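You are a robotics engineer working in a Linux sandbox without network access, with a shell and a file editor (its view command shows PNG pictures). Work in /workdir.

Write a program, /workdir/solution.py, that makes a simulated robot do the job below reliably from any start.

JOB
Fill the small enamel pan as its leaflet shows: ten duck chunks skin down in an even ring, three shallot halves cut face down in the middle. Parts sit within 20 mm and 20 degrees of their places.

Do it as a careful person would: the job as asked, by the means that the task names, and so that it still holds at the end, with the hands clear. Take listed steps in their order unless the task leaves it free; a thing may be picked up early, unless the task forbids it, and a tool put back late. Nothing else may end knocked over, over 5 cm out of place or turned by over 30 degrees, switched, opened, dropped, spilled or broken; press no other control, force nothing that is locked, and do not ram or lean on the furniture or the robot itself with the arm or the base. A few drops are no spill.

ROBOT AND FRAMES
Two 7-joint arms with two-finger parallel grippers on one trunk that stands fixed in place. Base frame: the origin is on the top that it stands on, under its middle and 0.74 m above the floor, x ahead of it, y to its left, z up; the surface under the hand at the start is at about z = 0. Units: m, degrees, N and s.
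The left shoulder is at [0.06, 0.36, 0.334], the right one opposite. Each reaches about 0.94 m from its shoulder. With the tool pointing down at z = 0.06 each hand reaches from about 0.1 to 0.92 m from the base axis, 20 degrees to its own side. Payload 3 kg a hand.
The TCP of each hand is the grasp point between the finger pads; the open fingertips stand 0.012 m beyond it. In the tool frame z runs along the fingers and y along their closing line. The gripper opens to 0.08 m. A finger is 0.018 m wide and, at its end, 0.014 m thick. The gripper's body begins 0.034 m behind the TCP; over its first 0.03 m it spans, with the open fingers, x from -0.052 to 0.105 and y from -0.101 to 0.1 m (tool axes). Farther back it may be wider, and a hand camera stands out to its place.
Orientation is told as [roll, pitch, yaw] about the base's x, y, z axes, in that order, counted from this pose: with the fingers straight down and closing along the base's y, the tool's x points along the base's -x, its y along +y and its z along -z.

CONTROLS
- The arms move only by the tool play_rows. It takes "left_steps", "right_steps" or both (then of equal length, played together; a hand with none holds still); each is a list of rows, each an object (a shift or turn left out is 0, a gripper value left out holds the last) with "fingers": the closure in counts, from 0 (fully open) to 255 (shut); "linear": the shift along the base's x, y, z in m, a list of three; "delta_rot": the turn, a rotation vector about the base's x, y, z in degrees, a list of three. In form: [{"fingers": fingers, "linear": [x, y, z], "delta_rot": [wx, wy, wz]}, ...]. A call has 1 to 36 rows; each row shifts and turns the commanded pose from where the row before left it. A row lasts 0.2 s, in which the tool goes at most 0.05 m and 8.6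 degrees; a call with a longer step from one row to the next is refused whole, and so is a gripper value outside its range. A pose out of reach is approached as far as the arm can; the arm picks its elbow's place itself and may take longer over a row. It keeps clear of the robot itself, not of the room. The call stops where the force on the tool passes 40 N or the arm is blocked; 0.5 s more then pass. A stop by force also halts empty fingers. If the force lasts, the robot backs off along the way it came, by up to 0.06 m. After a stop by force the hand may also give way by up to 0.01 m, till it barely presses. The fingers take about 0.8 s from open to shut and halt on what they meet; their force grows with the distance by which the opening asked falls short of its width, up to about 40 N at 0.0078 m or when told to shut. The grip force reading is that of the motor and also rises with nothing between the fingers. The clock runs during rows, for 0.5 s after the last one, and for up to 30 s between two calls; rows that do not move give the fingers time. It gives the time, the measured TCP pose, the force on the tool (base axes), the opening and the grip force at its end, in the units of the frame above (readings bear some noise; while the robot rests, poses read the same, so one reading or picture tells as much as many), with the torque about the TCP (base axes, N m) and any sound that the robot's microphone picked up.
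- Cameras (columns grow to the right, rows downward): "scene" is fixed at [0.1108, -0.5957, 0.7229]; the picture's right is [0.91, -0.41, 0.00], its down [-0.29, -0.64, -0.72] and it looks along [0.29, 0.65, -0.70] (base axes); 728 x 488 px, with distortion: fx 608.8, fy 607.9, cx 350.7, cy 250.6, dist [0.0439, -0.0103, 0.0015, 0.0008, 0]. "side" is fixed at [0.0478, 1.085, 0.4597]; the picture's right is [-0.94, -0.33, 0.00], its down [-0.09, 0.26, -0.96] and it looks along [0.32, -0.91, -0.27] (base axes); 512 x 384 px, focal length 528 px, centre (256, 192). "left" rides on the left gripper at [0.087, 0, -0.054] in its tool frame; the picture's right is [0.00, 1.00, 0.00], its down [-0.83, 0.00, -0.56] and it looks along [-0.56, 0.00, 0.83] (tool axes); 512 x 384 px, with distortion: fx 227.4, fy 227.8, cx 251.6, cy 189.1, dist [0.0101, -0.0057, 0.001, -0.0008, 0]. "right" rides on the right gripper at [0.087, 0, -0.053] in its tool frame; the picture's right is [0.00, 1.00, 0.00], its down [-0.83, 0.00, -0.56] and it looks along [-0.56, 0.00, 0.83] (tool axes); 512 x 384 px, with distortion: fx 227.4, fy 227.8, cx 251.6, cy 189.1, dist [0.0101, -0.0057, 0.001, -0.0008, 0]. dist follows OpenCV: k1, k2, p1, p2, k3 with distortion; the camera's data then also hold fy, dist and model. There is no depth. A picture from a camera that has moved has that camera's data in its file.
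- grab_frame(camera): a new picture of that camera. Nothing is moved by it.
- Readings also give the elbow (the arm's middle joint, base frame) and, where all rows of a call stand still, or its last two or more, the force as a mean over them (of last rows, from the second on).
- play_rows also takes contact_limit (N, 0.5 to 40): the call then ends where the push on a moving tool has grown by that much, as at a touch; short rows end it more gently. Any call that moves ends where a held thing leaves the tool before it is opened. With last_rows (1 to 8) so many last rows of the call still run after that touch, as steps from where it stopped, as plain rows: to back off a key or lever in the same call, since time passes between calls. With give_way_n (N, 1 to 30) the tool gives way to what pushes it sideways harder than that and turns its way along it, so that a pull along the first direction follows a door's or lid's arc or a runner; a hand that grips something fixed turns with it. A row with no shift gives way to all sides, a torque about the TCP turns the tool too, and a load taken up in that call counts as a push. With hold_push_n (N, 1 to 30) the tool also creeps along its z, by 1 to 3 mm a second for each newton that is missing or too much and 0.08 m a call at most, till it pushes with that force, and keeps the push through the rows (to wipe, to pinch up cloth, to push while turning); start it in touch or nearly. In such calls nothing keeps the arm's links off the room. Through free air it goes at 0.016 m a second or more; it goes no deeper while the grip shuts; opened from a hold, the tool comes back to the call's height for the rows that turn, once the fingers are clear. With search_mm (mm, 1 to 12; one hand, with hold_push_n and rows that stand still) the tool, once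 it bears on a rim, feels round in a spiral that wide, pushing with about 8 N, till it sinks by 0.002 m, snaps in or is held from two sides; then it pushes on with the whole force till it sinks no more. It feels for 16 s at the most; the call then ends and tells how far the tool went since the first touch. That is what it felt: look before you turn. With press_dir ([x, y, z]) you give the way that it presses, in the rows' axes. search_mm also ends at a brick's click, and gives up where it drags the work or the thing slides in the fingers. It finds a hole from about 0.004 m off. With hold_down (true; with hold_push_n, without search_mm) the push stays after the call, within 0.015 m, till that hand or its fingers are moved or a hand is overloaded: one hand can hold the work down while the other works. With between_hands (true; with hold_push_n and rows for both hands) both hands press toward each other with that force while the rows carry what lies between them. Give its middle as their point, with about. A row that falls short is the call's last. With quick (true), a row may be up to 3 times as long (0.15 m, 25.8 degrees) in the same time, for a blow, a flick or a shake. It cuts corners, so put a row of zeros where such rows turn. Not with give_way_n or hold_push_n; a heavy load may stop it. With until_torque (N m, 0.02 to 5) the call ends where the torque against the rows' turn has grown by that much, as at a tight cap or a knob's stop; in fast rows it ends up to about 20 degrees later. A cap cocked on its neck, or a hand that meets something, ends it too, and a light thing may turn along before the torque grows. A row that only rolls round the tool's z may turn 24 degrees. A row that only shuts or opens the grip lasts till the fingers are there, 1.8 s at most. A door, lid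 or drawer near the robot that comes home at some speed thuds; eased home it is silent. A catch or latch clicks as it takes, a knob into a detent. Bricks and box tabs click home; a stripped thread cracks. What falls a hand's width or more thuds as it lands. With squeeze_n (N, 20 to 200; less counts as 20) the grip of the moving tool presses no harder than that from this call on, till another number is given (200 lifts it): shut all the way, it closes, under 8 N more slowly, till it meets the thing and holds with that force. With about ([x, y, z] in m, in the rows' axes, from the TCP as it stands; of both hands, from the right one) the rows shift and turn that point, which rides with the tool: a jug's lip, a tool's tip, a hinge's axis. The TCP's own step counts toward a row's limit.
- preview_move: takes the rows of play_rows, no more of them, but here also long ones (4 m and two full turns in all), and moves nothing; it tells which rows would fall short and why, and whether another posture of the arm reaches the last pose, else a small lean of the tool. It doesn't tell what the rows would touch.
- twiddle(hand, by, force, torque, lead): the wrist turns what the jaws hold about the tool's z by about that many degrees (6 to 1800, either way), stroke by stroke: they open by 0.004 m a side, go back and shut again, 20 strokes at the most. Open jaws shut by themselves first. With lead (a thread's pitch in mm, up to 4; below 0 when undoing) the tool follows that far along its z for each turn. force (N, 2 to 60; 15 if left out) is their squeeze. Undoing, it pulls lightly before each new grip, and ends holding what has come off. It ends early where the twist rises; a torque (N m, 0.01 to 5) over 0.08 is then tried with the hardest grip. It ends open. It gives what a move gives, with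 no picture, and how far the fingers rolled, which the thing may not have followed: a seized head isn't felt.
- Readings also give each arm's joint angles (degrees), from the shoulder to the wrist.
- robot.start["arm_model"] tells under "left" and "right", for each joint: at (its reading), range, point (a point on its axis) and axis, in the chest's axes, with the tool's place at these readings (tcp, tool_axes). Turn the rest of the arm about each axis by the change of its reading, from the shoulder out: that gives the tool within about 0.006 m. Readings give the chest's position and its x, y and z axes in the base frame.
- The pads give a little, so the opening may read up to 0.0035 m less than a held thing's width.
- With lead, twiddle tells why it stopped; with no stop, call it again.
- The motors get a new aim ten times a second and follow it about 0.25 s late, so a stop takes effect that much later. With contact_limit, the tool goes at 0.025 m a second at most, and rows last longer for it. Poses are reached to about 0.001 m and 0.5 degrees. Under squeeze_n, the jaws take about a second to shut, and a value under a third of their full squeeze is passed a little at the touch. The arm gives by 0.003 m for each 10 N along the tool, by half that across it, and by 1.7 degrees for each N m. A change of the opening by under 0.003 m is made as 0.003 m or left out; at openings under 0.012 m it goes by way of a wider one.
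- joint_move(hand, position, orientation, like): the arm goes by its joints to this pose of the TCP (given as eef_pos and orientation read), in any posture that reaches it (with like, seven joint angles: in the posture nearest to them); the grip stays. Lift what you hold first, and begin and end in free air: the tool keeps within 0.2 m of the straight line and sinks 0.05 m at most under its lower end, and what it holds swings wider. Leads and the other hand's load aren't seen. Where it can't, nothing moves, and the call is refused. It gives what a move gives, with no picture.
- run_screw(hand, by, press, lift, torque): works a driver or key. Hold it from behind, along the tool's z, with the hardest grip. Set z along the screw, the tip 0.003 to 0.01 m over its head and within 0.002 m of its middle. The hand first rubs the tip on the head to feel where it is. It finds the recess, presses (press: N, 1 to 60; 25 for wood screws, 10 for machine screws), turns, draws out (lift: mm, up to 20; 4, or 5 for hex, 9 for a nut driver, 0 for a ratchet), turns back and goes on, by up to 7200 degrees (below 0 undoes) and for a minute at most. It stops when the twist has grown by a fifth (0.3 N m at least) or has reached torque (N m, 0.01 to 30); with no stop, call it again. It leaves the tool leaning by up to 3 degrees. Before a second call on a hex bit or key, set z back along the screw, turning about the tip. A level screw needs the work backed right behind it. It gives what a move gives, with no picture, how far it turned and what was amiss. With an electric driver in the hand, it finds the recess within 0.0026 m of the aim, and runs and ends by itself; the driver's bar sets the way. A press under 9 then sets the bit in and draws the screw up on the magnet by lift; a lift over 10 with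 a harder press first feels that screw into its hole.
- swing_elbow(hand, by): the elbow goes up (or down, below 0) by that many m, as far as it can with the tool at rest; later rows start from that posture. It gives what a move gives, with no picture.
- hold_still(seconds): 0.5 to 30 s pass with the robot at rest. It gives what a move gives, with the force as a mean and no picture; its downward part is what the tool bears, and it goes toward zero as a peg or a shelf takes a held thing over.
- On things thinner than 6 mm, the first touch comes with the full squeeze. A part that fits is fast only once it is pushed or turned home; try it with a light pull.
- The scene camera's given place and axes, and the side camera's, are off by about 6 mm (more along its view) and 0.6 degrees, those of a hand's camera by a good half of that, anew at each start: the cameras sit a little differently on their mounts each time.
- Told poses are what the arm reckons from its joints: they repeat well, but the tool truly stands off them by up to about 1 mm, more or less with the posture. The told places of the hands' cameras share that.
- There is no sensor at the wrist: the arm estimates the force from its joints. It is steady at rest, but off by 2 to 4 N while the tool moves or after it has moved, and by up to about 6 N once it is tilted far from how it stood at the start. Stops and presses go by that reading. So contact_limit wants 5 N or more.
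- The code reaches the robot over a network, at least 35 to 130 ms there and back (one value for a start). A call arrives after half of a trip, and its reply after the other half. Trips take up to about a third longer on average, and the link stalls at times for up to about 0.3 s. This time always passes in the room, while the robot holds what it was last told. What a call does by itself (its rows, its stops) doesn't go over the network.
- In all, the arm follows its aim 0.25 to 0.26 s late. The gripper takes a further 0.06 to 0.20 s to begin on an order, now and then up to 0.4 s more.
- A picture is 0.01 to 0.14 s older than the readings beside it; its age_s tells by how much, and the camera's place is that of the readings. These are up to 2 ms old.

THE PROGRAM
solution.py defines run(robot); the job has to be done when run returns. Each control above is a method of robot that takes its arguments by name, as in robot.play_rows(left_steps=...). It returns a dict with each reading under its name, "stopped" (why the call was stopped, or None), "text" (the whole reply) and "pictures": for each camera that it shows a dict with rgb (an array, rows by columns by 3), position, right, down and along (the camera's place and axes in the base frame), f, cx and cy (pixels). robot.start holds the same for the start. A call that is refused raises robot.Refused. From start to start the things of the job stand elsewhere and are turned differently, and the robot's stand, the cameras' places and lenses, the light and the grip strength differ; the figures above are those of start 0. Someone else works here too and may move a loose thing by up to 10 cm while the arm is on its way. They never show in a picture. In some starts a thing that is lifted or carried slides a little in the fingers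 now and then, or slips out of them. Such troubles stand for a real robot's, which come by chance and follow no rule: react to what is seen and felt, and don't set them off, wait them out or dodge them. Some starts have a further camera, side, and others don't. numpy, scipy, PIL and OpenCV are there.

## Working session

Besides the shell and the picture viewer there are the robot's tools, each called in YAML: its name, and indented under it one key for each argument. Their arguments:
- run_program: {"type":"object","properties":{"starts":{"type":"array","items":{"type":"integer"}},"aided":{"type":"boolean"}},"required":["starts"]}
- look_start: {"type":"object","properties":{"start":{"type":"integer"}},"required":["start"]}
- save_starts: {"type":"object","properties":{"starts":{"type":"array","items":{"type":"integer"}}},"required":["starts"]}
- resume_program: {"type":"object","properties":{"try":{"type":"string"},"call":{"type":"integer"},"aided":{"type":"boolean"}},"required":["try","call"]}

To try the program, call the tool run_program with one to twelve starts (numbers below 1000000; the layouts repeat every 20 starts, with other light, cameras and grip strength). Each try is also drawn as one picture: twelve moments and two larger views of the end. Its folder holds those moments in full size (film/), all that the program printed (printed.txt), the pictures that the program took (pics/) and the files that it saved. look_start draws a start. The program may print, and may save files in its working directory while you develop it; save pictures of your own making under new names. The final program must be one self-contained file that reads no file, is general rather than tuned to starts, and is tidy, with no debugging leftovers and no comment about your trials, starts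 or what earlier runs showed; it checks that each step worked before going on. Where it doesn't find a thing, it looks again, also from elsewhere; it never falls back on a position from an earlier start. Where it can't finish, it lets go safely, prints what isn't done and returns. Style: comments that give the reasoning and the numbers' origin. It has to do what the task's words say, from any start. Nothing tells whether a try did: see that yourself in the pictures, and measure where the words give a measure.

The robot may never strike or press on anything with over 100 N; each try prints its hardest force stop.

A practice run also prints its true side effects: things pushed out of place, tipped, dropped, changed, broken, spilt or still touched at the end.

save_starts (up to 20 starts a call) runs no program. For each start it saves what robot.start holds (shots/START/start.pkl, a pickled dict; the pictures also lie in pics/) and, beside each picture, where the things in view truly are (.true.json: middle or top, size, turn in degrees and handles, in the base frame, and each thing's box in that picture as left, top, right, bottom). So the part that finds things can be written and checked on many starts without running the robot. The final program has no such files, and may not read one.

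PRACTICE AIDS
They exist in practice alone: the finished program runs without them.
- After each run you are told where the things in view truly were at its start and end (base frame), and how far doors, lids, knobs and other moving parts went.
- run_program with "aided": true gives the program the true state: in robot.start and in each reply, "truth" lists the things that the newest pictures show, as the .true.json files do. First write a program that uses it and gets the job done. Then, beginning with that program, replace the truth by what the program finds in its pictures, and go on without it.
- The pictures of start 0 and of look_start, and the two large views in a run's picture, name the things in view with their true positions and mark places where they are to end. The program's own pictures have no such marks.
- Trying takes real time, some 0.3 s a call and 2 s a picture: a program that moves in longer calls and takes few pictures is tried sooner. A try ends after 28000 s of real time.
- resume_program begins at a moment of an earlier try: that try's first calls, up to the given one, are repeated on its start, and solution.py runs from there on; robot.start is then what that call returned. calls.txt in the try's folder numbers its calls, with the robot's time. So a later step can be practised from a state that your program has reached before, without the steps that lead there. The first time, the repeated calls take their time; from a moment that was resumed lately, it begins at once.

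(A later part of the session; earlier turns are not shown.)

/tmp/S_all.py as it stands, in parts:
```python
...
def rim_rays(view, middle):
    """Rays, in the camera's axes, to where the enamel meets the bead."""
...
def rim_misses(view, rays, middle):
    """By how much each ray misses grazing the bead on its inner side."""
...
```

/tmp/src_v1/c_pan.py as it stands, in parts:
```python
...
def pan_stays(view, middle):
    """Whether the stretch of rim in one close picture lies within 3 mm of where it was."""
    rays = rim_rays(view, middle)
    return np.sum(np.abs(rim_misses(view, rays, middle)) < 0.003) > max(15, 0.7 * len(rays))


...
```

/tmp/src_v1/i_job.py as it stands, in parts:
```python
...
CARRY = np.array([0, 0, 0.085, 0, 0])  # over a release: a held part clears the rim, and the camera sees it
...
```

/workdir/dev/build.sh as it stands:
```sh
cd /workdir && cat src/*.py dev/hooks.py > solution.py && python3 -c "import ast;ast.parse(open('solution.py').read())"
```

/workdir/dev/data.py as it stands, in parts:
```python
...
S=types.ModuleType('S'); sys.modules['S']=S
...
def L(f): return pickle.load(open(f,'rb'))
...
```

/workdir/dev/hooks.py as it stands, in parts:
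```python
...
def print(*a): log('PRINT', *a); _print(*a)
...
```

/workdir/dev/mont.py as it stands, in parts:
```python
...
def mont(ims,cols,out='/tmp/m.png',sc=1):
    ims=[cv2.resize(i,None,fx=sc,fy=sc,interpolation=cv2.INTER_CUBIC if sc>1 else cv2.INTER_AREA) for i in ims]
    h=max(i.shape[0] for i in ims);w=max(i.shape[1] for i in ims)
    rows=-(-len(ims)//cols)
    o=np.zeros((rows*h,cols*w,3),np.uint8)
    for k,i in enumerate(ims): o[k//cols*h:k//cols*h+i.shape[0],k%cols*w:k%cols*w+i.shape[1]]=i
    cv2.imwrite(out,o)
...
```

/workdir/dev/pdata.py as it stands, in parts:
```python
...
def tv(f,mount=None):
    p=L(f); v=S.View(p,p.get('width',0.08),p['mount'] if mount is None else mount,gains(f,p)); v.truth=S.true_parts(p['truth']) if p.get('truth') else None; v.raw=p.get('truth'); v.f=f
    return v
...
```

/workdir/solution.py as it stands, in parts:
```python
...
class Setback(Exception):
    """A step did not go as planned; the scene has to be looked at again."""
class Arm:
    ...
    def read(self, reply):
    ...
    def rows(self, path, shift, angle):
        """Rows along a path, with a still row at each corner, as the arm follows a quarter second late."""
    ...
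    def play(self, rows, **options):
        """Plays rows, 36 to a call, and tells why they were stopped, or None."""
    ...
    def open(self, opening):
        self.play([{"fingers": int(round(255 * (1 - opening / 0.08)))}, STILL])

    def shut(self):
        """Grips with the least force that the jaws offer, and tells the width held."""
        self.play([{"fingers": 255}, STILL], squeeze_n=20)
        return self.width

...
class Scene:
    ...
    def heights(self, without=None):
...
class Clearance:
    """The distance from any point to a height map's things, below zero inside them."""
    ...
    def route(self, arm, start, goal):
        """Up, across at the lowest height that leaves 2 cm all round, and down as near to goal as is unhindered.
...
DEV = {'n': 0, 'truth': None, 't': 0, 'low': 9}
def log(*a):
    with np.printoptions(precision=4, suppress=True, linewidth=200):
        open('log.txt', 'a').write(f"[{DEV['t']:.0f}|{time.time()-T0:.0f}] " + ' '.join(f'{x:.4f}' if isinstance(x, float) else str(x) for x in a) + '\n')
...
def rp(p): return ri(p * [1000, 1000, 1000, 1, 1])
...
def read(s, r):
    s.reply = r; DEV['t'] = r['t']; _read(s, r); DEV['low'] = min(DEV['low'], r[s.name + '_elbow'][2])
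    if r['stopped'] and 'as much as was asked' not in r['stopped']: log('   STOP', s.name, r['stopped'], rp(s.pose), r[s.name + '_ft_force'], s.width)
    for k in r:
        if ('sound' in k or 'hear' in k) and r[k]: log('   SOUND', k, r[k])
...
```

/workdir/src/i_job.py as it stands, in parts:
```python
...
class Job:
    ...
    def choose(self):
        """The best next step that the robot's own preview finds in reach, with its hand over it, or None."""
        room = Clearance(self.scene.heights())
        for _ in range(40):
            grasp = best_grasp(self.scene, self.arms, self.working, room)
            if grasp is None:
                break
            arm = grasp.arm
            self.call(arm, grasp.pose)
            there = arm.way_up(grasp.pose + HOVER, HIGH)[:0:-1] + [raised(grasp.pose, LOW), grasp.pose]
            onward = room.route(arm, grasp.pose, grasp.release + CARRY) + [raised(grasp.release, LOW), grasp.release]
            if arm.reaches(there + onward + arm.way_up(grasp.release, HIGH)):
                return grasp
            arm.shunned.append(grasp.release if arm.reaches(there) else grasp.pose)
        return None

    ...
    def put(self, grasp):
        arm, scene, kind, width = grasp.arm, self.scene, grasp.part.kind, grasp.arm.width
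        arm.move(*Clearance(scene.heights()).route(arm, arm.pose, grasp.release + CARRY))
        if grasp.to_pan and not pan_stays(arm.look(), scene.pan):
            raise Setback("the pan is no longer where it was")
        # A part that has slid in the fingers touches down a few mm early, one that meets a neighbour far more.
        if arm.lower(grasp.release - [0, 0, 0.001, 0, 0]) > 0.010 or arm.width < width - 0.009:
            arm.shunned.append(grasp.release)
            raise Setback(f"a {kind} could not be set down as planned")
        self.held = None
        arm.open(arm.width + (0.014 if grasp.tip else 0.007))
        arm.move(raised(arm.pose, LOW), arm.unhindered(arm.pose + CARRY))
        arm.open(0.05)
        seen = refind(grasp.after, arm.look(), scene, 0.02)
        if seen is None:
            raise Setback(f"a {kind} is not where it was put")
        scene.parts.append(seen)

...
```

```bash
cd /workdir; sh dev/sum.sh runs/018_start* | grep -v unreachable\ \\[ | cut -c1-210; grep -B8 -A4 "pan is no longer" runs/018_start57/log.txt | cut -c1-200; grep -B5 -A3 "STOP" runs/018_start77/log.txt | cut -c1-200
```

```text
== runs/018_start44: 23 plans, 3 unreachable, lowest elbow elbow 0.42
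[77|166] SURVEY v24 [1.03 1.  ] [1.06 0.98] [ 0.3623 -0.0082] 0.5000 13 {'shallot': 3, 'chunk': 10}  min m 1.5 []
[183|209] PLAN v30 right shallot tip0 pan1 cost 0.23 open 0.045 [462, -290, 17, 120, 12] [3, 6, 48] -> [347, 17, 24, 120, 6] [6, 11, 100] [0.15 0.  ] elbow 0.59
[965|660] PLAN v78 left chunk tip1 pan0 cost 1.08 open 0.038 [360, -173, 28, -164, -20] [1, 8, 91] -> [360, -185, 30, -140, 44] [5, 12, 65] [0. 0.] elbow 0.54
[1107|802] SURVEY v107 [1.03 1.  ] [1.06 0.98] [ 0.3625 -0.0085] 1.0000 13 {}  min m 1.8 []
== runs/018_start56: 25 plans, 1 unreachable, lowest elbow elbow 0.36
[74|167] SURVEY v24 [1.01 1.  ] [0.97 1.  ] [0.3597 0.0999] 0.0000 13 {'shallot': 3, 'chunk': 10}  min m 2.0 []
[146|195]   see v27 NONE shallot [-19, 1, 0] [0, 0, 0] m0.0 ERR [55, -2, -2] 0 KIND
[146|195] PRINT Looking again: a shallot is no longer where it was.
[216|293] SURVEY v52 [1.01 1.  ] [0.97 1.  ] [0.3597 0.1   ] 0.0000 13 {'shallot': 2, 'chunk': 10}  min m 2.1 []
[287|319] PLAN v55 left shallot tip0 pan1 cost 0.47 open 0.045 [518, -146, 17, -180, 12] [1, 6, 59] -> [350, 117, 24, -60, 6] [6, 22, 100] [0. 0.] elbow 0.53
[299|323]   lower 0.0054 [-0.4, -2.0, 0.7] 0.0445 touch [48, 47, 0, 100, -20, 26, -114]
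[299|323] PRINT Looking again: the hand touched something over a shallot.
[371|432] SURVEY v80 [1.01 1.  ] [0.97 1.  ] [0.3596 0.0999] 0.0000 13 {'shallot': 1, 'chunk': 10}  min m 2.0 []
[411|445] PLAN v80 left shallot tip0 pan1 cost 2.55 open 0.040 [521, -145, 18, -15, -24] [-1, 4, 41] -> [347, 121, 29, -45, 0] [6, 18, 106] [0.02 0.04] elbow 0.49
[1011|787] PLAN v118 right chunk tip1 pan0 cost 0.91 open 0.045 [275, 269, 28, 12, -16] [4, 12, 69] -> [368, -87, 30, -40, 48] [5, 8, 35] [0.01 0.  ] elbow 0.60
[1313|985] SURVEY v157 [1.01 1.  ] [0.97 1.  ] [0.3598 0.1   ] 0.0000 13 {}  min m 1.6 []
== runs/018_start57: 29 plans, 3 unreachable, lowest elbow elbow 0.44
[74|164] SURVEY v24 [0.98 1.03] [0.98 1.01] [0.3113 0.0956] 0.5000 13 {'shallot': 3, 'chunk': 10}  min m 1.6 []
[179|205] PLAN v30 right shallot tip0 pan1 cost 0.82 open 0.045 [521, -146, 17, 0, -12] [1, 5, 36] -> [301, 112, 24, 120, -6] [6, 22, 100] [0.16 0.  ] elbow 0.57
[189|208]   lower 0.0205 [-2.7, -1.1, 1.5] 0.0464 touch [28, 27, -6, 138, -29, 4, 52]
[189|208] PRINT Looking again: the hand touched something over a shallot.
[258|307] SURVEY v55 [0.98 1.03] [0.98 1.01] [0.3111 0.0955] 0.0000 13 {'shallot': 1, 'chunk': 10}  min m 1.5 []
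[296|318] PLAN v55 left shallot tip0 pan1 cost 0.95 open 0.045 [520, -148, 18, -165, 24] [2, 2, 45] -> [302, 110, 23, -60, 24] [3, 13, 88] [0. 0.] elbow 0.57
[305|321]   lower 0.0264 [-1.7, 1.8, 2.6] 0.0450 touch [56, 45, -6, 99, -36, 31, -83]
[305|321] PRINT Looking again: the hand touched something over a shallot.
[377|430] SURVEY v80 [0.98 1.03] [0.98 1.01] [0.311  0.0958] 0.0000 13 {'shallot': 1, 'chunk': 10}  min m 1.7 []
[418|443] PLAN v80 left shallot tip0 pan1 cost 3.50 open 0.040 [523, -145, 18, -15, -28] [-1, 2, 45] -> [300, 116, 27, -225, -14] [7, 19, 86] [0.19 0.03] elbow 0.50
[771|636] PRINT Looking again: the pan is no longer where it was.
[852|728] SURVEY v126 [0.98 1.03] [0.98 1.01] [0.3112 0.0958] 0.5000 13 {'chunk': 7}  min m 2.3 []
[1080|849] PLAN v139 right chunk tip1 pan0 cost 1.14 open 0.045 [266, 281, 28, 6, -12] [4, 12, 64] -> [393, -107, 30, 80, 52] [5, 11, 40] [0.49 0.  ] elbow 0.59
[1162|891] PLAN v144 left chunk tip1 pan0 cost 1.21 open 0.045 [304, 333, 28, -180, -20] [3, 9, 84] -> [435, 317, 30, -80, 44] [5, 7, 42] [0.38 0.  ] elbow 0.59
[1254|943] PLAN v151 left chunk tip-1 pan0 cost 1.60 open 0.038 [230, 334, 28, 8, 40] [1, 13, 70] -> [435, 327, 30, -100, -24] [5, 17, 44] [0.3 0. ] elbow 0.61
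[1331|988] PLAN v156 left chunk tip0 pan0 cost 1.83 open 0.040 [378, 331, 31, 74, 24] [5, 28, 94] -> [378, 322, 31, -20, 24] [6, 26, 55] [0.03 0.  ] elbow 0.61
[1510|1123] SURVEY v187 [0.98 1.03] [0.98 1.01] [0.3111 0.0954] 0.0000 13 {}  min m 2.0 []
== runs/018_start68: 24 plans, 2 unreachable, lowest elbow elbow 0.33
[75|161] SURVEY v24 [1.04 0.96] [1.01 1.02] [0.3623 0.1048] 0.5000 13 {'shallot': 3, 'chunk': 10}  min m 2.5 ['[0, 3, 4] 0']
[153|191]   see v27 OK shallot [-1, -1, 0] [0, 0, 0] m2.8 ERR [-1, 2, 4] 0
[172|199]   lower 0.0089 [0.4, 1.5, -0.4] 0.0300 touch [45, 31, 10, 129, -16, 21, 23]
[568|418]   lower 0.0042 [0.7, -1.9, 1.5] 0.0292 touch [76, 53, -24, 89, 43, 90, 14]
[698|498] PLAN v63 right chunk tip1 pan0 cost 1.09 open 0.045 [214, 332, 28, 188, -16] [4, 15, 78] -> [361, -107, 30, 120, 48] [5, 8, 44] [0.07 0.  ] elbow 0.57
[779|543] PLAN v68 right chunk tip1 pan0 cost 1.04 open 0.045 [288, 331, 28, 180, -12] [4, 21, 87] -> [421, -107, 30, 80, 52] [5, 6, 32] [0.29 0.  ] elbow 0.55
[926|630] PLAN v78 right chunk tip0 pan0 cost 1.53 open 0.045 [250, 280, 31, 186, 0] [6, 21, 79] -> [266, 280, 31, 220, 0] [9, 20, 77] [0. 0.] elbow 0.47
[1032|696]   see v84 OK chunk [0, 4, 0] [0, 0, 0] m2.8 ERR [0, 4, 0] 0
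[1101|796] SURVEY v109 [1.04 0.96] [1.01 1.02] [0.3623 0.1047] 0.5000 13 {}  min m 1.4 []
== runs/018_start77: 27 plans, 0 unreachable, lowest elbow elbow 0.41
[79|168] SURVEY v24 [0.98 1.01] [0.98 1.01] [0.3102 0.0958] 0.5000 13 {'shallot': 3, 'chunk': 10}  min m 2.0 []
[129|184]    STOP right stopped in row 9 (right hand): the held thing left the tool; the commanded pose is now the measured one [381, 3, 96, 0, 0] [-1.7, -0.6, 0.5] 0.0101
[129|184] PRINT Looking again: the right hand did not arrive (stopped in row 9 (right hand): the held thing left the tool; the commanded pose is now the measured one).
[203|281] SURVEY v49 [0.98 1.01] [0.98 1.01] [0.3102 0.0957] 0.0000 13 {'shallot': 3, 'chunk': 10}  min m 1.8 []
[310|327] PLAN v55 left shallot tip0 pan1 cost 1.51 open 0.045 [520, -147, 18, -180, 24] [-1, 6, 68] -> [302, 111, 23, -60, 24] [3, 12, 88] [0. 0.] elbow 0.55
[322|332]   lower 0.0093 [0.2, -0.4, 1.4] 0.0446 touch [57, 46, -9, 102, -38, 20, -95]
[322|332] PRINT Looking again: the hand touched something over a shallot.
[398|443] SURVEY v80 [0.98 1.01] [0.98 1.01] [0.3102 0.0958] 0.0000 13 {'shallot': 1, 'chunk': 10}  min m 1.9 []
[433|454] PLAN v80 right shallot tip0 pan1 cost 3.68 open 0.045 [521, -147, 17, 0, -12] [-1, 5, 35] -> [300, 113, 24, 120, -6] [6, 22, 99] [0.16 0.  ] elbow 0.49
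[445|459]   lower 0.0175 [0.1, -0.4, 3.6] 0.0460 touch [28, 28, -6, 138, -27, 4, 50]
[445|459] PRINT Looking again: the hand touched something over a shallot.
[517|542] SURVEY v105 [0.98 1.01] [0.98 1.01] [0.3101 0.0958] 0.5000 13 {'shallot': 1, 'chunk': 10}  min m 1.9 []
[557|554] PLAN v105 right shallot tip0 pan1 cost 2.60 open 0.047 [527, -147, 15, 90, 0] [3, -3, 6] -> [298, 117, 20, 120, 0] [3, 13, 97] [0. 0.] elbow 0.53
[1155|882] PLAN v143 left chunk tip-1 pan0 cost 1.27 open 0.038 [230, 334, 28, 6, 40] [2, 7, 70] -> [435, 327, 30, -100, -24] [5, 14, 47] [0.29 0.  ] elbow 0.60
[1238|929] PLAN v148 right chunk tip1 pan0 cost 1.55 open 0.045 [265, 281, 28, 6, -12] [4, 12, 63] -> [393, -107, 30, 80, 52] [5, 13, 40] [0.59 0.  ] elbow 0.58
[1316|975] PLAN v153 right chunk tip0 pan0 cost 1.65 open 0.040 [377, 331, 31, 76, -12] [5, 24, 88] -> [364, 322, 31, 100, -12] [7, 21, 100] [0.01 0.  ] elbow 0.54
[1498|1107] SURVEY v184 [0.98 1.01] [0.98 1.01] [0.3102 0.0957] 0.0000 13 {}  min m 1.9 []
[724|610]   shut 0.0298 [65, 31, 3, 124, 19, 36, -145]
[741|619]   lower 0.0016 [-0.6, 3.7, 4.6] 0.0298  [84, 57, -24, 82, 21, 94, -7]
[745|622]   see v99 OK chunk [0, 2, 0] [0, 0, 4] m3.5 ERR [-1, 1, 0] 1
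[753|626]   hop left [270, -130, 340, -146, 0] [78, -3, -10, 121, -1, 62, -79] 
[753|627] PLAN v100 left chunk tip0 pan1 cost -0.43 open 0.038 [270, -130, 32, -146, 0] [6, 30, 78] -> [268, 37, 28, -216, 0] [4, 17, 105] [0.01 0.03] elbow 0.44
[756|628]   see v100 OK chunk [-1, -2, 0] [0, 0, 0] m3.3 ERR [-2, -1, 0] 1
[764|631]   lower 0.0009 [-2.0, 1.9, 2.8] 0.0378  [73, 30, -5, 128, 8, 22, -84]
[766|632]   shut 0.0225 [73, 30, -5, 128, 8, 22, -84]
[771|636] PRINT Looking again: the pan is no longer where it was.
[772|636]   shut 0.0225 [58, 0, -1, 159, 0, 20, -158]
[780|641]   lower 0.0008 [-1.1, 3.0, 3.5] 0.0223  [74, 30, -6, 129, 8, 22, -85]
[787|644]   hop left [400, 330, 340, 10, 0] [5, -38, 0, 153, 0, 65, 15] 
[821|661]   hop left [360, 580, 420, 30, 0] [-37, -34, 1, 138, 0, 76, -7] 
[113|177]   hop right [425, -90, 340, 0, 0] [27, -17, 9, 135, 3, 61, 34] 
[113|178] PLAN v24 right shallot tip0 pan1 cost -0.37 open 0.047 [425, -90, 25, 0, 0] [3, 21, 70] -> [335, 96, 20, 0, 0] [3, 13, 97] [0. 0.] elbow 0.53
[117|179]   see v24 OK shallot [1, 0, 0] [0, 0, 0] m2.8 ERR [1, 1, 0] 0
[125|182]   lower 0.0008 [-0.4, -0.1, 1.8] 0.0469  [29, 24, 5, 143, -10, 13, 44]
[127|182]   shut 0.0297 [30, 24, 5, 143, -10, 13, 44]
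[129|184]    STOP right stopped in row 9 (right hand): the held thing left the tool; the commanded pose is now the measured one [381, 3, 96, 0, 0] [-1.7, -0.6, 0.5] 0.0101
[129|184] PRINT Looking again: the right hand did not arrive (stopped in row 9 (right hand): the held thing left the tool; the commanded pose is now the measured one).
[130|184]   shut 0.0000 [36, 15, 12, 140, -8, 25, 54]
[136|186]   hop right [400, -370, 340, -20, 0] [-2, -38, 0, 153, 0, 65, 18] 
```

```bash
cd /workdir/dev && cat > ev10.py <<'E'
from pdata import *
import re
res=[]
for d in sorted(glob.glob('/workdir/runs/01[678]*')):
    sc=L(d+'/scene024.pkl')
    for f in sorted(glob.glob(d+'/v*.pkl'))[24:]:
        p=L(f)
        if p['width']<0.035 and np.linalg.norm(p['pose'][:2]-sc['pan'])<.12:
            v=tv(f); r=S.rim_rays(v,sc['pan']); m=np.abs(S.rim_misses(v,r,sc['pan'])); 
            sh=[np.sum(np.abs(S.rim_misses(v,S.rim_rays(v,sc['pan']+s),sc['pan']+s))<.003) for s in ([.008,0],[0,.008],[-.008,0],[0,-.008],[.02,0],[0,.03],[-.05,.02])]
            res.append((f[14:],len(r),int(np.sum(m<.003)),np.round(p['pose']*[1000,1000,1000,1,1]).tolist(),[int(x) for x in sh]))
res.sort(key=lambda r:r[2]); print(len(res))
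for r in res[:8]: print(r)
res.sort(key=lambda r:r[2]/max(r[1],1))
for r in res[:8]: print(r)
ims=[L('/workdir/runs/018_start57/v101.pkl')['rgb'][...,::-1].copy(),L('/workdir/runs/018_start77/v030.pkl')['rgb'][...,::-1].copy()]
mont(ims,2,sc=1.3)
for t in L('/workdir/runs/018_start77/v030.pkl')['truth']:
    if 'shallot' in t['name']: print(t)
E
python3 ev10.py
```

```text
185
('018_start57/v101.pkl', 41, 27, [268.0, 38.0, 112.0, -216.0, 0.0], [22, 8, 32, 5, 12, 7, 16])
('017_start46/v106.pkl', 29, 29, [288.0, 50.0, 112.0, 37.0, 0.0], [21, 21, 5, 20, 1, 11, 2])
('017_start43/v081.pkl', 33, 30, [343.0, 72.0, 112.0, 3.0, 0.0], [28, 9, 18, 23, 12, 1, 7])
('017_start47/v101.pkl', 35, 33, [403.0, 59.0, 112.0, -36.0, 0.0], [27, 0, 24, 23, 24, 2, 3])
('018_start44/v041.pkl', 37, 33, [362.0, 63.0, 113.0, 1.0, -0.0], [27, 20, 29, 22, 13, 3, 7])
('017_start45/v091.pkl', 36, 34, [397.0, 158.0, 112.0, -34.0, 0.0], [30, 0, 23, 23, 27, 4, 2])
('017_start45/v106.pkl', 34, 34, [311.0, 156.0, 113.0, 38.0, 0.0], [25, 22, 2, 20, 0, 11, 3])
('018_start57/v127.pkl', 35, 34, [267.0, 154.0, 114.0, 37.0, 6.0], [22, 32, 5, 25, 2, 16, 8])
('018_start57/v101.pkl', 41, 27, [268.0, 38.0, 112.0, -216.0, 0.0], [22, 8, 32, 5, 12, 7, 16])
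('018_start57/v149.pkl', 40, 35, [353.0, 155.0, 113.0, -36.0, 0.0], [31, 2, 25, 28, 25, 8, 3])
('018_start44/v041.pkl', 37, 33, [362.0, 63.0, 113.0, 1.0, -0.0], [27, 20, 29, 22, 13, 3, 7])
('018_start44/v025.pkl', 56, 50, [387.0, -8.0, 105.0, 1.0, 0.0], [45, 18, 40, 11, 16, 0, 7])
('016_start33/v101.pkl', 39, 35, [391.0, -62.0, 112.0, 36.0, 0.0], [36, 21, 27, 0, 21, 2, 10])
('018_start44/v056.pkl', 39, 35, [319.0, 50.0, 112.0, 216.0, 0.0], [20, 2, 29, 22, 10, 3, 18])
('017_start46/v066.pkl', 40, 36, [292.0, -67.0, 113.0, -214.0, -0.0], [32, 4, 35, 0, 16, 2, 12])
('016_start37/v108.pkl', 42, 38, [311.0, 168.0, 112.0, 1.0, 4.0], [18, 23, 30, 19, 11, 6, 13])
{'name': 'halved shallot', 'centre': [0.383, -0.139, 0.02], 'size': [0.033, 0.033, 0.02], 'yaw': 84.0, 'tilt': 0, 'foot_top_z': [0.01, 0.03]}
{'name': 'halved shallot', 'centre': [0.409, -0.045, 0.01], 'size': [0.033, 0.033, 0.02], 'yaw': 135.0, 'tilt': 0, 'foot_top_z': [0.0, 0.02]}
{'name': 'halved shallot', 'centre': [0.527, -0.147, 0.01], 'size': [0.033, 0.033, 0.02], 'yaw': 180.0, 'tilt': 0, 'foot_top_z': [0.0, 0.02]}
```

View /tmp/m.png

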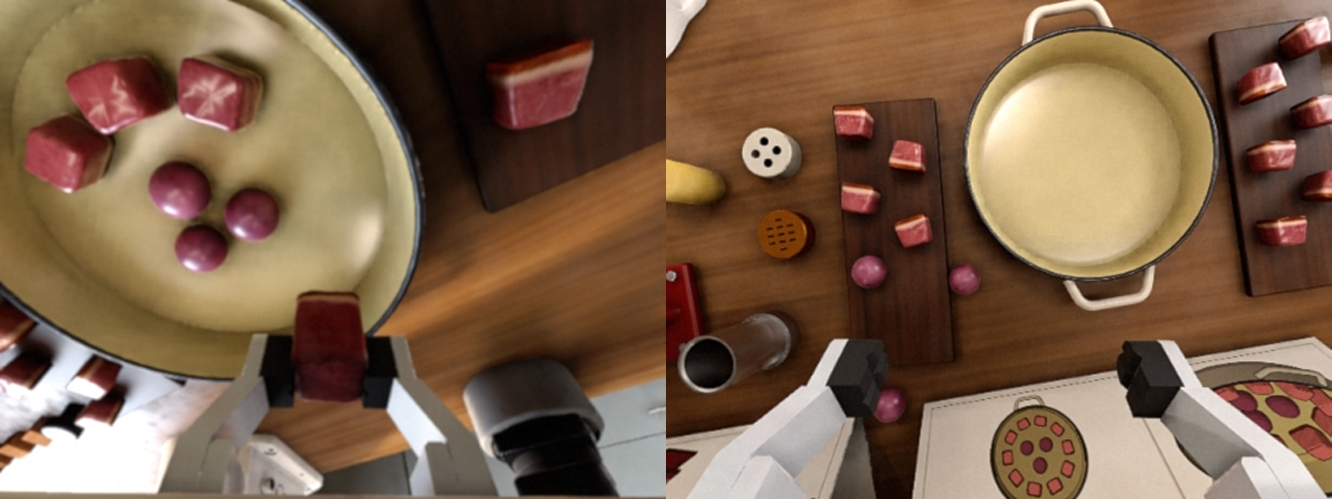

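```bash
cd /workdir && python3 - <<'E'
def sub(f,a,b):
    s=open(f).read(); assert s.count(a)==1,(f,a,s.count(a)); open(f,'w').write(s.replace(a,b))
sub('src/c_pan.py','max(15, 0.7 * len(rays))','max(15, 0.6 * len(rays))')
sub('src/i_job.py','''            arm.shunned.append(grasp.release)
            raise Setback(f"a {kind} could not be set down''','''            raise Setback(f"a {kind} could not be set down''')
sub('src/i_job.py','''        arm = grasp.arm
        if arm.shut() > 0.012''','''        arm = grasp.arm
        arm.shunned.append(grasp.release)
        if arm.shut() > 0.012''')
E
cat > dev/drops.py <<'E'

MOST_SETBACKS, MOST_STEPS = 30, 90
_put = Job.put
def put(s, g):
    rng = DEV.setdefault('rng', np.random.default_rng(int(abs(s.scene.pan[0]) * 1e7)))
    if DEV.get('drops', 0) < 7 and rng.random() < (0.45 if g.part.kind == 'shallot' else 0.3 if g.to_pan else 0.12) and (g.part.kind != 'shallot' or DEV.get('drops', 0) < 2):
        DEV['drops'] = DEV.get('drops', 0) + 1
        a = g.arm; rows = a.rows(Clearance(s.scene.heights()).route(a, a.pose, g.release + CARRY), 0.035, 7)
        k = rng.integers(2, len(rows)); rows = [dict(r) for r in rows[:k + 3]]; rows[min(k, len(rows) - 1)]['fingers'] = int(255 * (1 - (a.width + 0.012) / 0.08))
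        a.play(rows[max(0, 0):]); log('PRINT DROP', g.part.kind, rp(a.pose), k)
        raise Setback('practice drop')
    return _put(s, g)
Job.put = put
E
sh dev/build.sh; cat dev/drops.py >> solution.py
```

```text
(no output)
```

run_program:
  starts: [52,54,55,59,60,61]
  aided: true

```text
start 52: the program ran to its end; ended at 2007 s after 1069 calls; force stops 0; side effects: none; picture: runs/019_start52/film.png
truly, at the start (base frame, m): small enamel pan middle [0.344, -0.051, 0.022], turned -88.0 degrees; smoked duck chunk middle [0.241, 0.171, 0.022], turned 101.0 degrees; smoked duck chunk middle [0.28, 0.12, 0.022], turned -79.0 degrees; smoked duck chunk middle [0.315, 0.174, 0.022], turned 93.0 degrees; smoked duck chunk middle [0.354, 0.123, 0.022], turned 86.0 degrees; smoked duck chunk middle [0.389, 0.177, 0.022], turned -100.0 degrees; smoked duck chunk middle [0.428, 0.126, 0.022], turned 89.0 degrees; smoked duck chunk middle [0.249, -0.276, 0.022], turned 87.0 degrees; smoked duck chunk middle [0.286, -0.224, 0.022], turned -103.0 degrees; smoked duck chunk middle [0.323, -0.276, 0.022], turned 77.0 degrees; smoked duck chunk middle [0.36, -0.224, 0.022], turned 104.0 degrees; halved shallot middle [0.397, -0.276, 0.02], turned 90.0 degrees; halved shallot middle [0.434, -0.224, 0.02], turned 140.0 degrees; halved shallot middle [0.447, -0.335, 0.01], turned -60.0 degrees; pasta press leaflet middle [0.619, -0.54, 0.133], turned -90.0 degrees; press barrel middle [0.435, -0.41, 0.038], turned -90.0 degrees
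truly, at the end (base frame, m): small enamel pan middle [0.344, -0.051, 0.022], turned -88.0 degrees; smoked duck chunk middle [0.39, -0.107, 0.018], turned -142.0 degrees; smoked duck chunk middle [0.304, -0.111, 0.018], turned -34.0 degrees; smoked duck chunk middle [0.302, 0.008, 0.018], turned -142.0 degrees; smoked duck chunk middle [0.415, -0.07, 0.018], turned 74.0 degrees; smoked duck chunk middle [0.346, -0.123, 0.018], turned 2.0 degrees; smoked duck chunk middle [0.342, 0.022, 0.018], turned 2.0 degrees; smoked duck chunk middle [0.413, -0.025, 0.018], turned 110.0 degrees; smoked duck chunk middle [0.385, 0.01, 0.018], turned -34.0 degrees; smoked duck chunk middle [0.276, -0.028, 0.018], turned 74.0 degrees; smoked duck chunk middle [0.275, -0.073, 0.018], turned 110.0 degrees; halved shallot middle [0.331, -0.074, 0.015], turned 92.0 degrees; halved shallot middle [0.371, -0.049, 0.015], turned 144.0 degrees; halved shallot middle [0.333, -0.03, 0.015], turned 151.0 degrees; duck pan leaflet middle [0.629, -0.038, 0.133], turned -89.0 degrees; pasta press leaflet middle [0.619, -0.54, 0.133], turned -90.0 degrees
Looking again: practice drop.
Looking again: practice drop.
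Looking again: practice drop.
Looking again: practice drop.
Looking again: practice drop.
Looking again: practice drop.
Looking again: practice drop.

start 54: the program ran to its end; ended at 1669 s after 856 calls; force stops 0; side effects: none; picture: runs/019_start54/film.png
truly, at the start (base frame, m): small enamel pan middle [0.36, 0.1, 0.022], turned -90.0 degrees; smoked duck chunk middle [0.219, 0.315, 0.022], turned 100.0 degrees; smoked duck chunk middle [0.257, 0.264, 0.022], turned -79.0 degrees; smoked duck chunk middle [0.293, 0.318, 0.022], turned 92.0 degrees; smoked duck chunk middle [0.331, 0.267, 0.022], turned 86.0 degrees; smoked duck chunk middle [0.367, 0.32, 0.022], turned -101.0 degrees; smoked duck chunk middle [0.405, 0.269, 0.022], turned 89.0 degrees; smoked duck chunk middle [0.256, -0.129, 0.022], turned 88.0 degrees; smoked duck chunk middle [0.292, -0.077, 0.022], turned -103.0 degrees; smoked duck chunk middle [0.33, -0.129, 0.022], turned 78.0 degrees; smoked duck chunk middle [0.366, -0.077, 0.022], turned 104.0 degrees; halved shallot middle [0.404, -0.129, 0.02], turned 90.0 degrees; halved shallot middle [0.44, -0.077, 0.02], turned 140.0 degrees; halved shallot middle [0.489, -0.197, 0.01], turned 10.0 degrees; wire smoker grid middle [0.397, 0.462, 0.015], turned -90.0 degrees; duck pan leaflet middle [0.624, 0.068, 0.133], turned -91.0 degrees
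truly, at the end (base frame, m): small enamel pan middle [0.36, 0.1, 0.022], turned -90.0 degrees; smoked duck chunk middle [0.292, 0.12, 0.018], turned 72.0 degrees; smoked duck chunk middle [0.293, 0.075, 0.018], turned -72.0 degrees; smoked duck chunk middle [0.429, 0.122, 0.018], turned -72.0 degrees; smoked duck chunk middle [0.402, 0.159, 0.018], turned -36.0 degrees; smoked duck chunk middle [0.36, 0.172, 0.018], turned -180.0 degrees; smoked duck chunk middle [0.429, 0.075, 0.018], turned 72.0 degrees; smoked duck chunk middle [0.362, 0.027, 0.018], turned 0.0 degrees; smoked duck chunk middle [0.318, 0.04, 0.018], turned 144.0 degrees; smoked duck chunk middle [0.316, 0.157, 0.018], turned 36.0 degrees; smoked duck chunk middle [0.402, 0.04, 0.018], turned 36.0 degrees; halved shallot middle [0.349, 0.08, 0.015], turned 60.0 degrees; halved shallot middle [0.383, 0.099, 0.015], turned 139.0 degrees; halved shallot middle [0.349, 0.119, 0.015], turned 114.0 degrees; duck pan leaflet middle [0.624, 0.068, 0.133], turned -91.0 degrees; press barrel middle [0.435, -0.26, 0.038], turned -90.0 degrees
Looking again: practice drop.
Looking again: practice drop.
Looking again: practice drop.
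Looking again: practice drop.

start 55: the program ran to its end; ended at 2518 s after 1302 calls; force stops 0; side effects: none; picture: runs/019_start55/film.png
truly, at the start (base frame, m): small enamel pan middle [0.365, -0.004, 0.022], turned -91.0 degrees; smoked duck chunk middle [0.239, 0.232, 0.022], turned 100.0 degrees; smoked duck chunk middle [0.277, 0.181, 0.022], turned -80.0 degrees; smoked duck chunk middle [0.313, 0.234, 0.022], turned 91.0 degrees; smoked duck chunk middle [0.351, 0.182, 0.022], turned 85.0 degrees; smoked duck chunk middle [0.387, 0.235, 0.022], turned -101.0 degrees; smoked duck chunk middle [0.425, 0.184, 0.022], turned 88.0 degrees; smoked duck chunk middle [0.249, -0.226, 0.022], turned 87.0 degrees; smoked duck chunk middle [0.286, -0.174, 0.022], turned -103.0 degrees; smoked duck chunk middle [0.323, -0.226, 0.022], turned 77.0 degrees; smoked duck chunk middle [0.36, -0.174, 0.022], turned 104.0 degrees; halved shallot middle [0.397, -0.226, 0.02], turned 90.0 degrees; halved shallot middle [0.434, -0.174, 0.02], turned 140.0 degrees; halved shallot middle [0.472, -0.295, 0.01], turned -130.0 degrees; wire smoker grid middle [0.397, 0.362, 0.015], turned -90.0 degrees; narrow walnut board middle [0.35, 0.208, 0.005], turned -89.0 degrees
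truly, at the end (base frame, m): small enamel pan middle [0.365, -0.003, 0.022], turned -90.0 degrees; smoked duck chunk middle [0.432, -0.028, 0.018], turned -108.0 degrees; smoked duck chunk middle [0.321, 0.056, 0.018], turned -145.0 degrees; smoked duck chunk middle [0.362, -0.075, 0.018], turned 179.0 degrees; smoked duck chunk middle [0.321, -0.062, 0.018], turned -37.0 degrees; smoked duck chunk middle [0.405, -0.064, 0.018], turned 35.0 degrees; smoked duck chunk middle [0.365, 0.07, 0.018], turned -180.0 degrees; smoked duck chunk middle [0.295, -0.026, 0.018], turned 108.0 degrees; smoked duck chunk middle [0.433, 0.02, 0.018], turned 108.0 degrees; smoked duck chunk middle [0.408, 0.062, 0.018], turned -35.0 degrees; smoked duck chunk middle [0.295, 0.018, 0.018], turned -108.0 degrees; halved shallot middle [0.351, 0.018, 0.015], turned 135.0 degrees; halved shallot middle [0.354, -0.024, 0.015], turned 141.0 degrees; halved shallot middle [0.389, -0.003, 0.015], turned 20.0 degrees; duck pan leaflet middle [0.629, 0.0, 0.133], turned -90.0 degrees; wire smoker grid middle [0.397, 0.362, 0.015], turned -90.0 degrees
Looking again: practice drop.
Looking again: practice drop.
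Looking again: the fingers closed to 0.000 m on a chunk.
Looking again: practice drop.
Looking again: practice drop.
Looking again: practice drop.
Looking again: practice drop.
Looking again: practice drop.
Looking again: a chunk is no longer where it was.
Looking again: a chunk could not be set down as planned.

start 59: the program ran to its end; ended at 1419 s after 732 calls; force stops 0; side effects: none; picture: runs/019_start59/film.png
truly, at the start (base frame, m): small enamel pan middle [0.305, 0.006, 0.022], turned -89.0 degrees; smoked duck chunk middle [0.199, 0.226, 0.022], turned 99.0 degrees; smoked duck chunk middle [0.236, 0.174, 0.022], turned -81.0 degrees; smoked duck chunk middle [0.273, 0.226, 0.022], turned 90.0 degrees; smoked duck chunk middle [0.31, 0.174, 0.022], turned 84.0 degrees; smoked duck chunk middle [0.347, 0.226, 0.022], turned -102.0 degrees; smoked duck chunk middle [0.384, 0.174, 0.022], turned 87.0 degrees; smoked duck chunk middle [0.176, -0.222, 0.022], turned 84.0 degrees; smoked duck chunk middle [0.216, -0.173, 0.022], turned -106.0 degrees; smoked duck chunk middle [0.25, -0.227, 0.022], turned 74.0 degrees; smoked duck chunk middle [0.29, -0.177, 0.022], turned 100.0 degrees; halved shallot middle [0.324, -0.231, 0.02], turned 86.0 degrees; halved shallot middle [0.364, -0.182, 0.02], turned 136.0 degrees; halved shallot middle [0.4, -0.253, 0.02], turned 17.0 degrees; pasta press leaflet middle [0.569, -0.49, 0.133], turned -90.0 degrees; press barrel middle [0.385, -0.36, 0.038], turned -90.0 degrees
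truly, at the end (base frame, m): small enamel pan middle [0.305, 0.006, 0.022], turned -89.0 degrees; smoked duck chunk middle [0.374, 0.029, 0.018], turned -71.0 degrees; smoked duck chunk middle [0.346, 0.066, 0.018], turned -35.0 degrees; smoked duck chunk middle [0.374, -0.014, 0.018], turned 74.0 degrees; smoked duck chunk middle [0.348, -0.052, 0.018], turned 38.0 degrees; smoked duck chunk middle [0.234, 0.026, 0.018], turned -106.0 degrees; smoked duck chunk middle [0.261, 0.064, 0.018], turned 37.0 degrees; smoked duck chunk middle [0.264, -0.053, 0.018], turned -35.0 degrees; smoked duck chunk middle [0.237, -0.017, 0.018], turned -70.0 degrees; smoked duck chunk middle [0.306, -0.066, 0.018], turned -179.0 degrees; smoked duck chunk middle [0.302, 0.08, 0.018], turned 1.0 degrees; halved shallot middle [0.299, -0.014, 0.015], turned 62.0 degrees; halved shallot middle [0.292, 0.026, 0.015], turned -133.0 degrees; halved shallot middle [0.329, 0.007, 0.015], turned 18.0 degrees; pasta press leaflet middle [0.569, -0.49, 0.133], turned -90.0 degrees; duck pan leaflet middle [0.583, -0.032, 0.133], turned -88.0 degrees
Looking again: practice drop.
Looking again: practice drop.
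Looking again: practice drop.

start 60: the program ran to its end; ended at 1499 s after 761 calls; force stops 0; side effects: none; picture: runs/019_start60/film.png
truly, at the start (base frame, m): small enamel pan middle [0.357, 0.002, 0.022], turned -88.0 degrees; smoked duck chunk middle [0.252, 0.226, 0.022], turned 100.0 degrees; smoked duck chunk middle [0.29, 0.175, 0.022], turned -80.0 degrees; smoked duck chunk middle [0.326, 0.228, 0.022], turned 92.0 degrees; smoked duck chunk middle [0.364, 0.177, 0.022], turned 86.0 degrees; smoked duck chunk middle [0.4, 0.23, 0.022], turned -101.0 degrees; smoked duck chunk middle [0.438, 0.179, 0.022], turned 88.0 degrees; smoked duck chunk middle [0.251, -0.241, 0.022], turned 89.0 degrees; smoked duck chunk middle [0.287, -0.188, 0.022], turned -102.0 degrees; smoked duck chunk middle [0.325, -0.24, 0.022], turned 78.0 degrees; smoked duck chunk middle [0.361, -0.187, 0.022], turned 105.0 degrees; halved shallot middle [0.399, -0.238, 0.02], turned 91.0 degrees; halved shallot middle [0.435, -0.185, 0.02], turned 141.0 degrees; halved shallot middle [0.467, -0.255, 0.02], turned 128.0 degrees; press barrel middle [0.435, -0.36, 0.038], turned -90.0 degrees; duck pan leaflet middle [0.633, 0.087, 0.133], turned -91.0 degrees
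truly, at the end (base frame, m): small enamel pan middle [0.357, 0.002, 0.022], turned -88.0 degrees; smoked duck chunk middle [0.425, -0.02, 0.018], turned -106.0 degrees; smoked duck chunk middle [0.285, 0.021, 0.018], turned -106.0 degrees; smoked duck chunk middle [0.287, -0.024, 0.018], turned -70.0 degrees; smoked duck chunk middle [0.312, 0.06, 0.018], turned 38.0 degrees; smoked duck chunk middle [0.399, -0.056, 0.018], turned -142.0 degrees; smoked duck chunk middle [0.421, 0.033, 0.018], turned 108.0 degrees; smoked duck chunk middle [0.396, 0.062, 0.018], turned 146.0 degrees; smoked duck chunk middle [0.317, -0.058, 0.018], turned 146.0 degrees; smoked duck chunk middle [0.362, -0.07, 0.018], turned 2.0 degrees; smoked duck chunk middle [0.353, 0.075, 0.018], turned 2.0 degrees; halved shallot middle [0.344, -0.019, 0.015], turned 93.0 degrees; halved shallot middle [0.343, 0.023, 0.015], turned 143.0 degrees; halved shallot middle [0.38, 0.001, 0.015], turned 130.0 degrees; duck pan leaflet middle [0.633, 0.087, 0.133], turned -91.0 degrees; press barrel middle [0.435, -0.36, 0.038], turned -90.0 degrees
Looking again: practice drop.
Looking again: the left hand did not arrive (stopped in row 19 (left hand): the held thing left the tool; the commanded pose is now the measured one).
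Looking again: practice drop.
Looking again: practice drop.

start 61: the program ran to its end; ended at 2366 s after 1292 calls; force stops 0; side effects: none; picture: runs/019_start61/film.png
truly, at the start (base frame, m): small enamel pan middle [0.36, 0.007, 0.022], turned -90.0 degrees; smoked duck chunk middle [0.237, 0.226, 0.022], turned 100.0 degrees; smoked duck chunk middle [0.275, 0.176, 0.022], turned -80.0 degrees; smoked duck chunk middle [0.311, 0.229, 0.022], turned 92.0 degrees; smoked duck chunk middle [0.349, 0.178, 0.022], turned 86.0 degrees; smoked duck chunk middle [0.385, 0.231, 0.022], turned -101.0 degrees; smoked duck chunk middle [0.423, 0.18, 0.022], turned 89.0 degrees; smoked duck chunk middle [0.249, -0.226, 0.022], turned 87.0 degrees; smoked duck chunk middle [0.286, -0.174, 0.022], turned -103.0 degrees; smoked duck chunk middle [0.323, -0.226, 0.022], turned 77.0 degrees; smoked duck chunk middle [0.36, -0.174, 0.022], turned 104.0 degrees; halved shallot middle [0.397, -0.226, 0.02], turned 90.0 degrees; halved shallot middle [0.434, -0.174, 0.02], turned 140.0 degrees; halved shallot middle [0.422, -0.293, 0.01], turned 99.0 degrees; press barrel middle [0.435, -0.36, 0.038], turned -90.0 degrees; narrow walnut board middle [0.36, -0.2, 0.005], turned -90.0 degrees
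truly, at the end (base frame, m): small enamel pan middle [0.36, 0.007, 0.022], turned -90.0 degrees; smoked duck chunk middle [0.428, -0.015, 0.018], turned -107.0 degrees; smoked duck chunk middle [0.291, 0.029, 0.018], turned -107.0 degrees; smoked duck chunk middle [0.429, 0.029, 0.018], turned -72.0 degrees; smoked duck chunk middle [0.36, 0.079, 0.018], turned 0.0 degrees; smoked duck chunk middle [0.291, -0.017, 0.018], turned -71.0 degrees; smoked duck chunk middle [0.361, -0.066, 0.018], turned 0.0 degrees; smoked duck chunk middle [0.316, 0.065, 0.018], turned -144.0 degrees; smoked duck chunk middle [0.404, -0.051, 0.018], turned -144.0 degrees; smoked duck chunk middle [0.4, 0.066, 0.018], turned 144.0 degrees; smoked duck chunk middle [0.319, -0.054, 0.018], turned 145.0 degrees; halved shallot middle [0.347, 0.027, 0.015], turned 90.0 degrees; halved shallot middle [0.384, 0.007, 0.015], turned 140.0 degrees; halved shallot middle [0.348, -0.014, 0.015], turned 50.0 degrees; press barrel middle [0.435, -0.36, 0.038], turned -90.0 degrees; duck pan leaflet middle [0.635, 0.014, 0.133], turned -89.0 degrees
Looking again: practice drop.
Looking again: practice drop.
Looking again: practice drop.
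Looking again: practice drop.
Looking again: practice drop.
Looking again: practice drop.
Looking again: practice drop.
```

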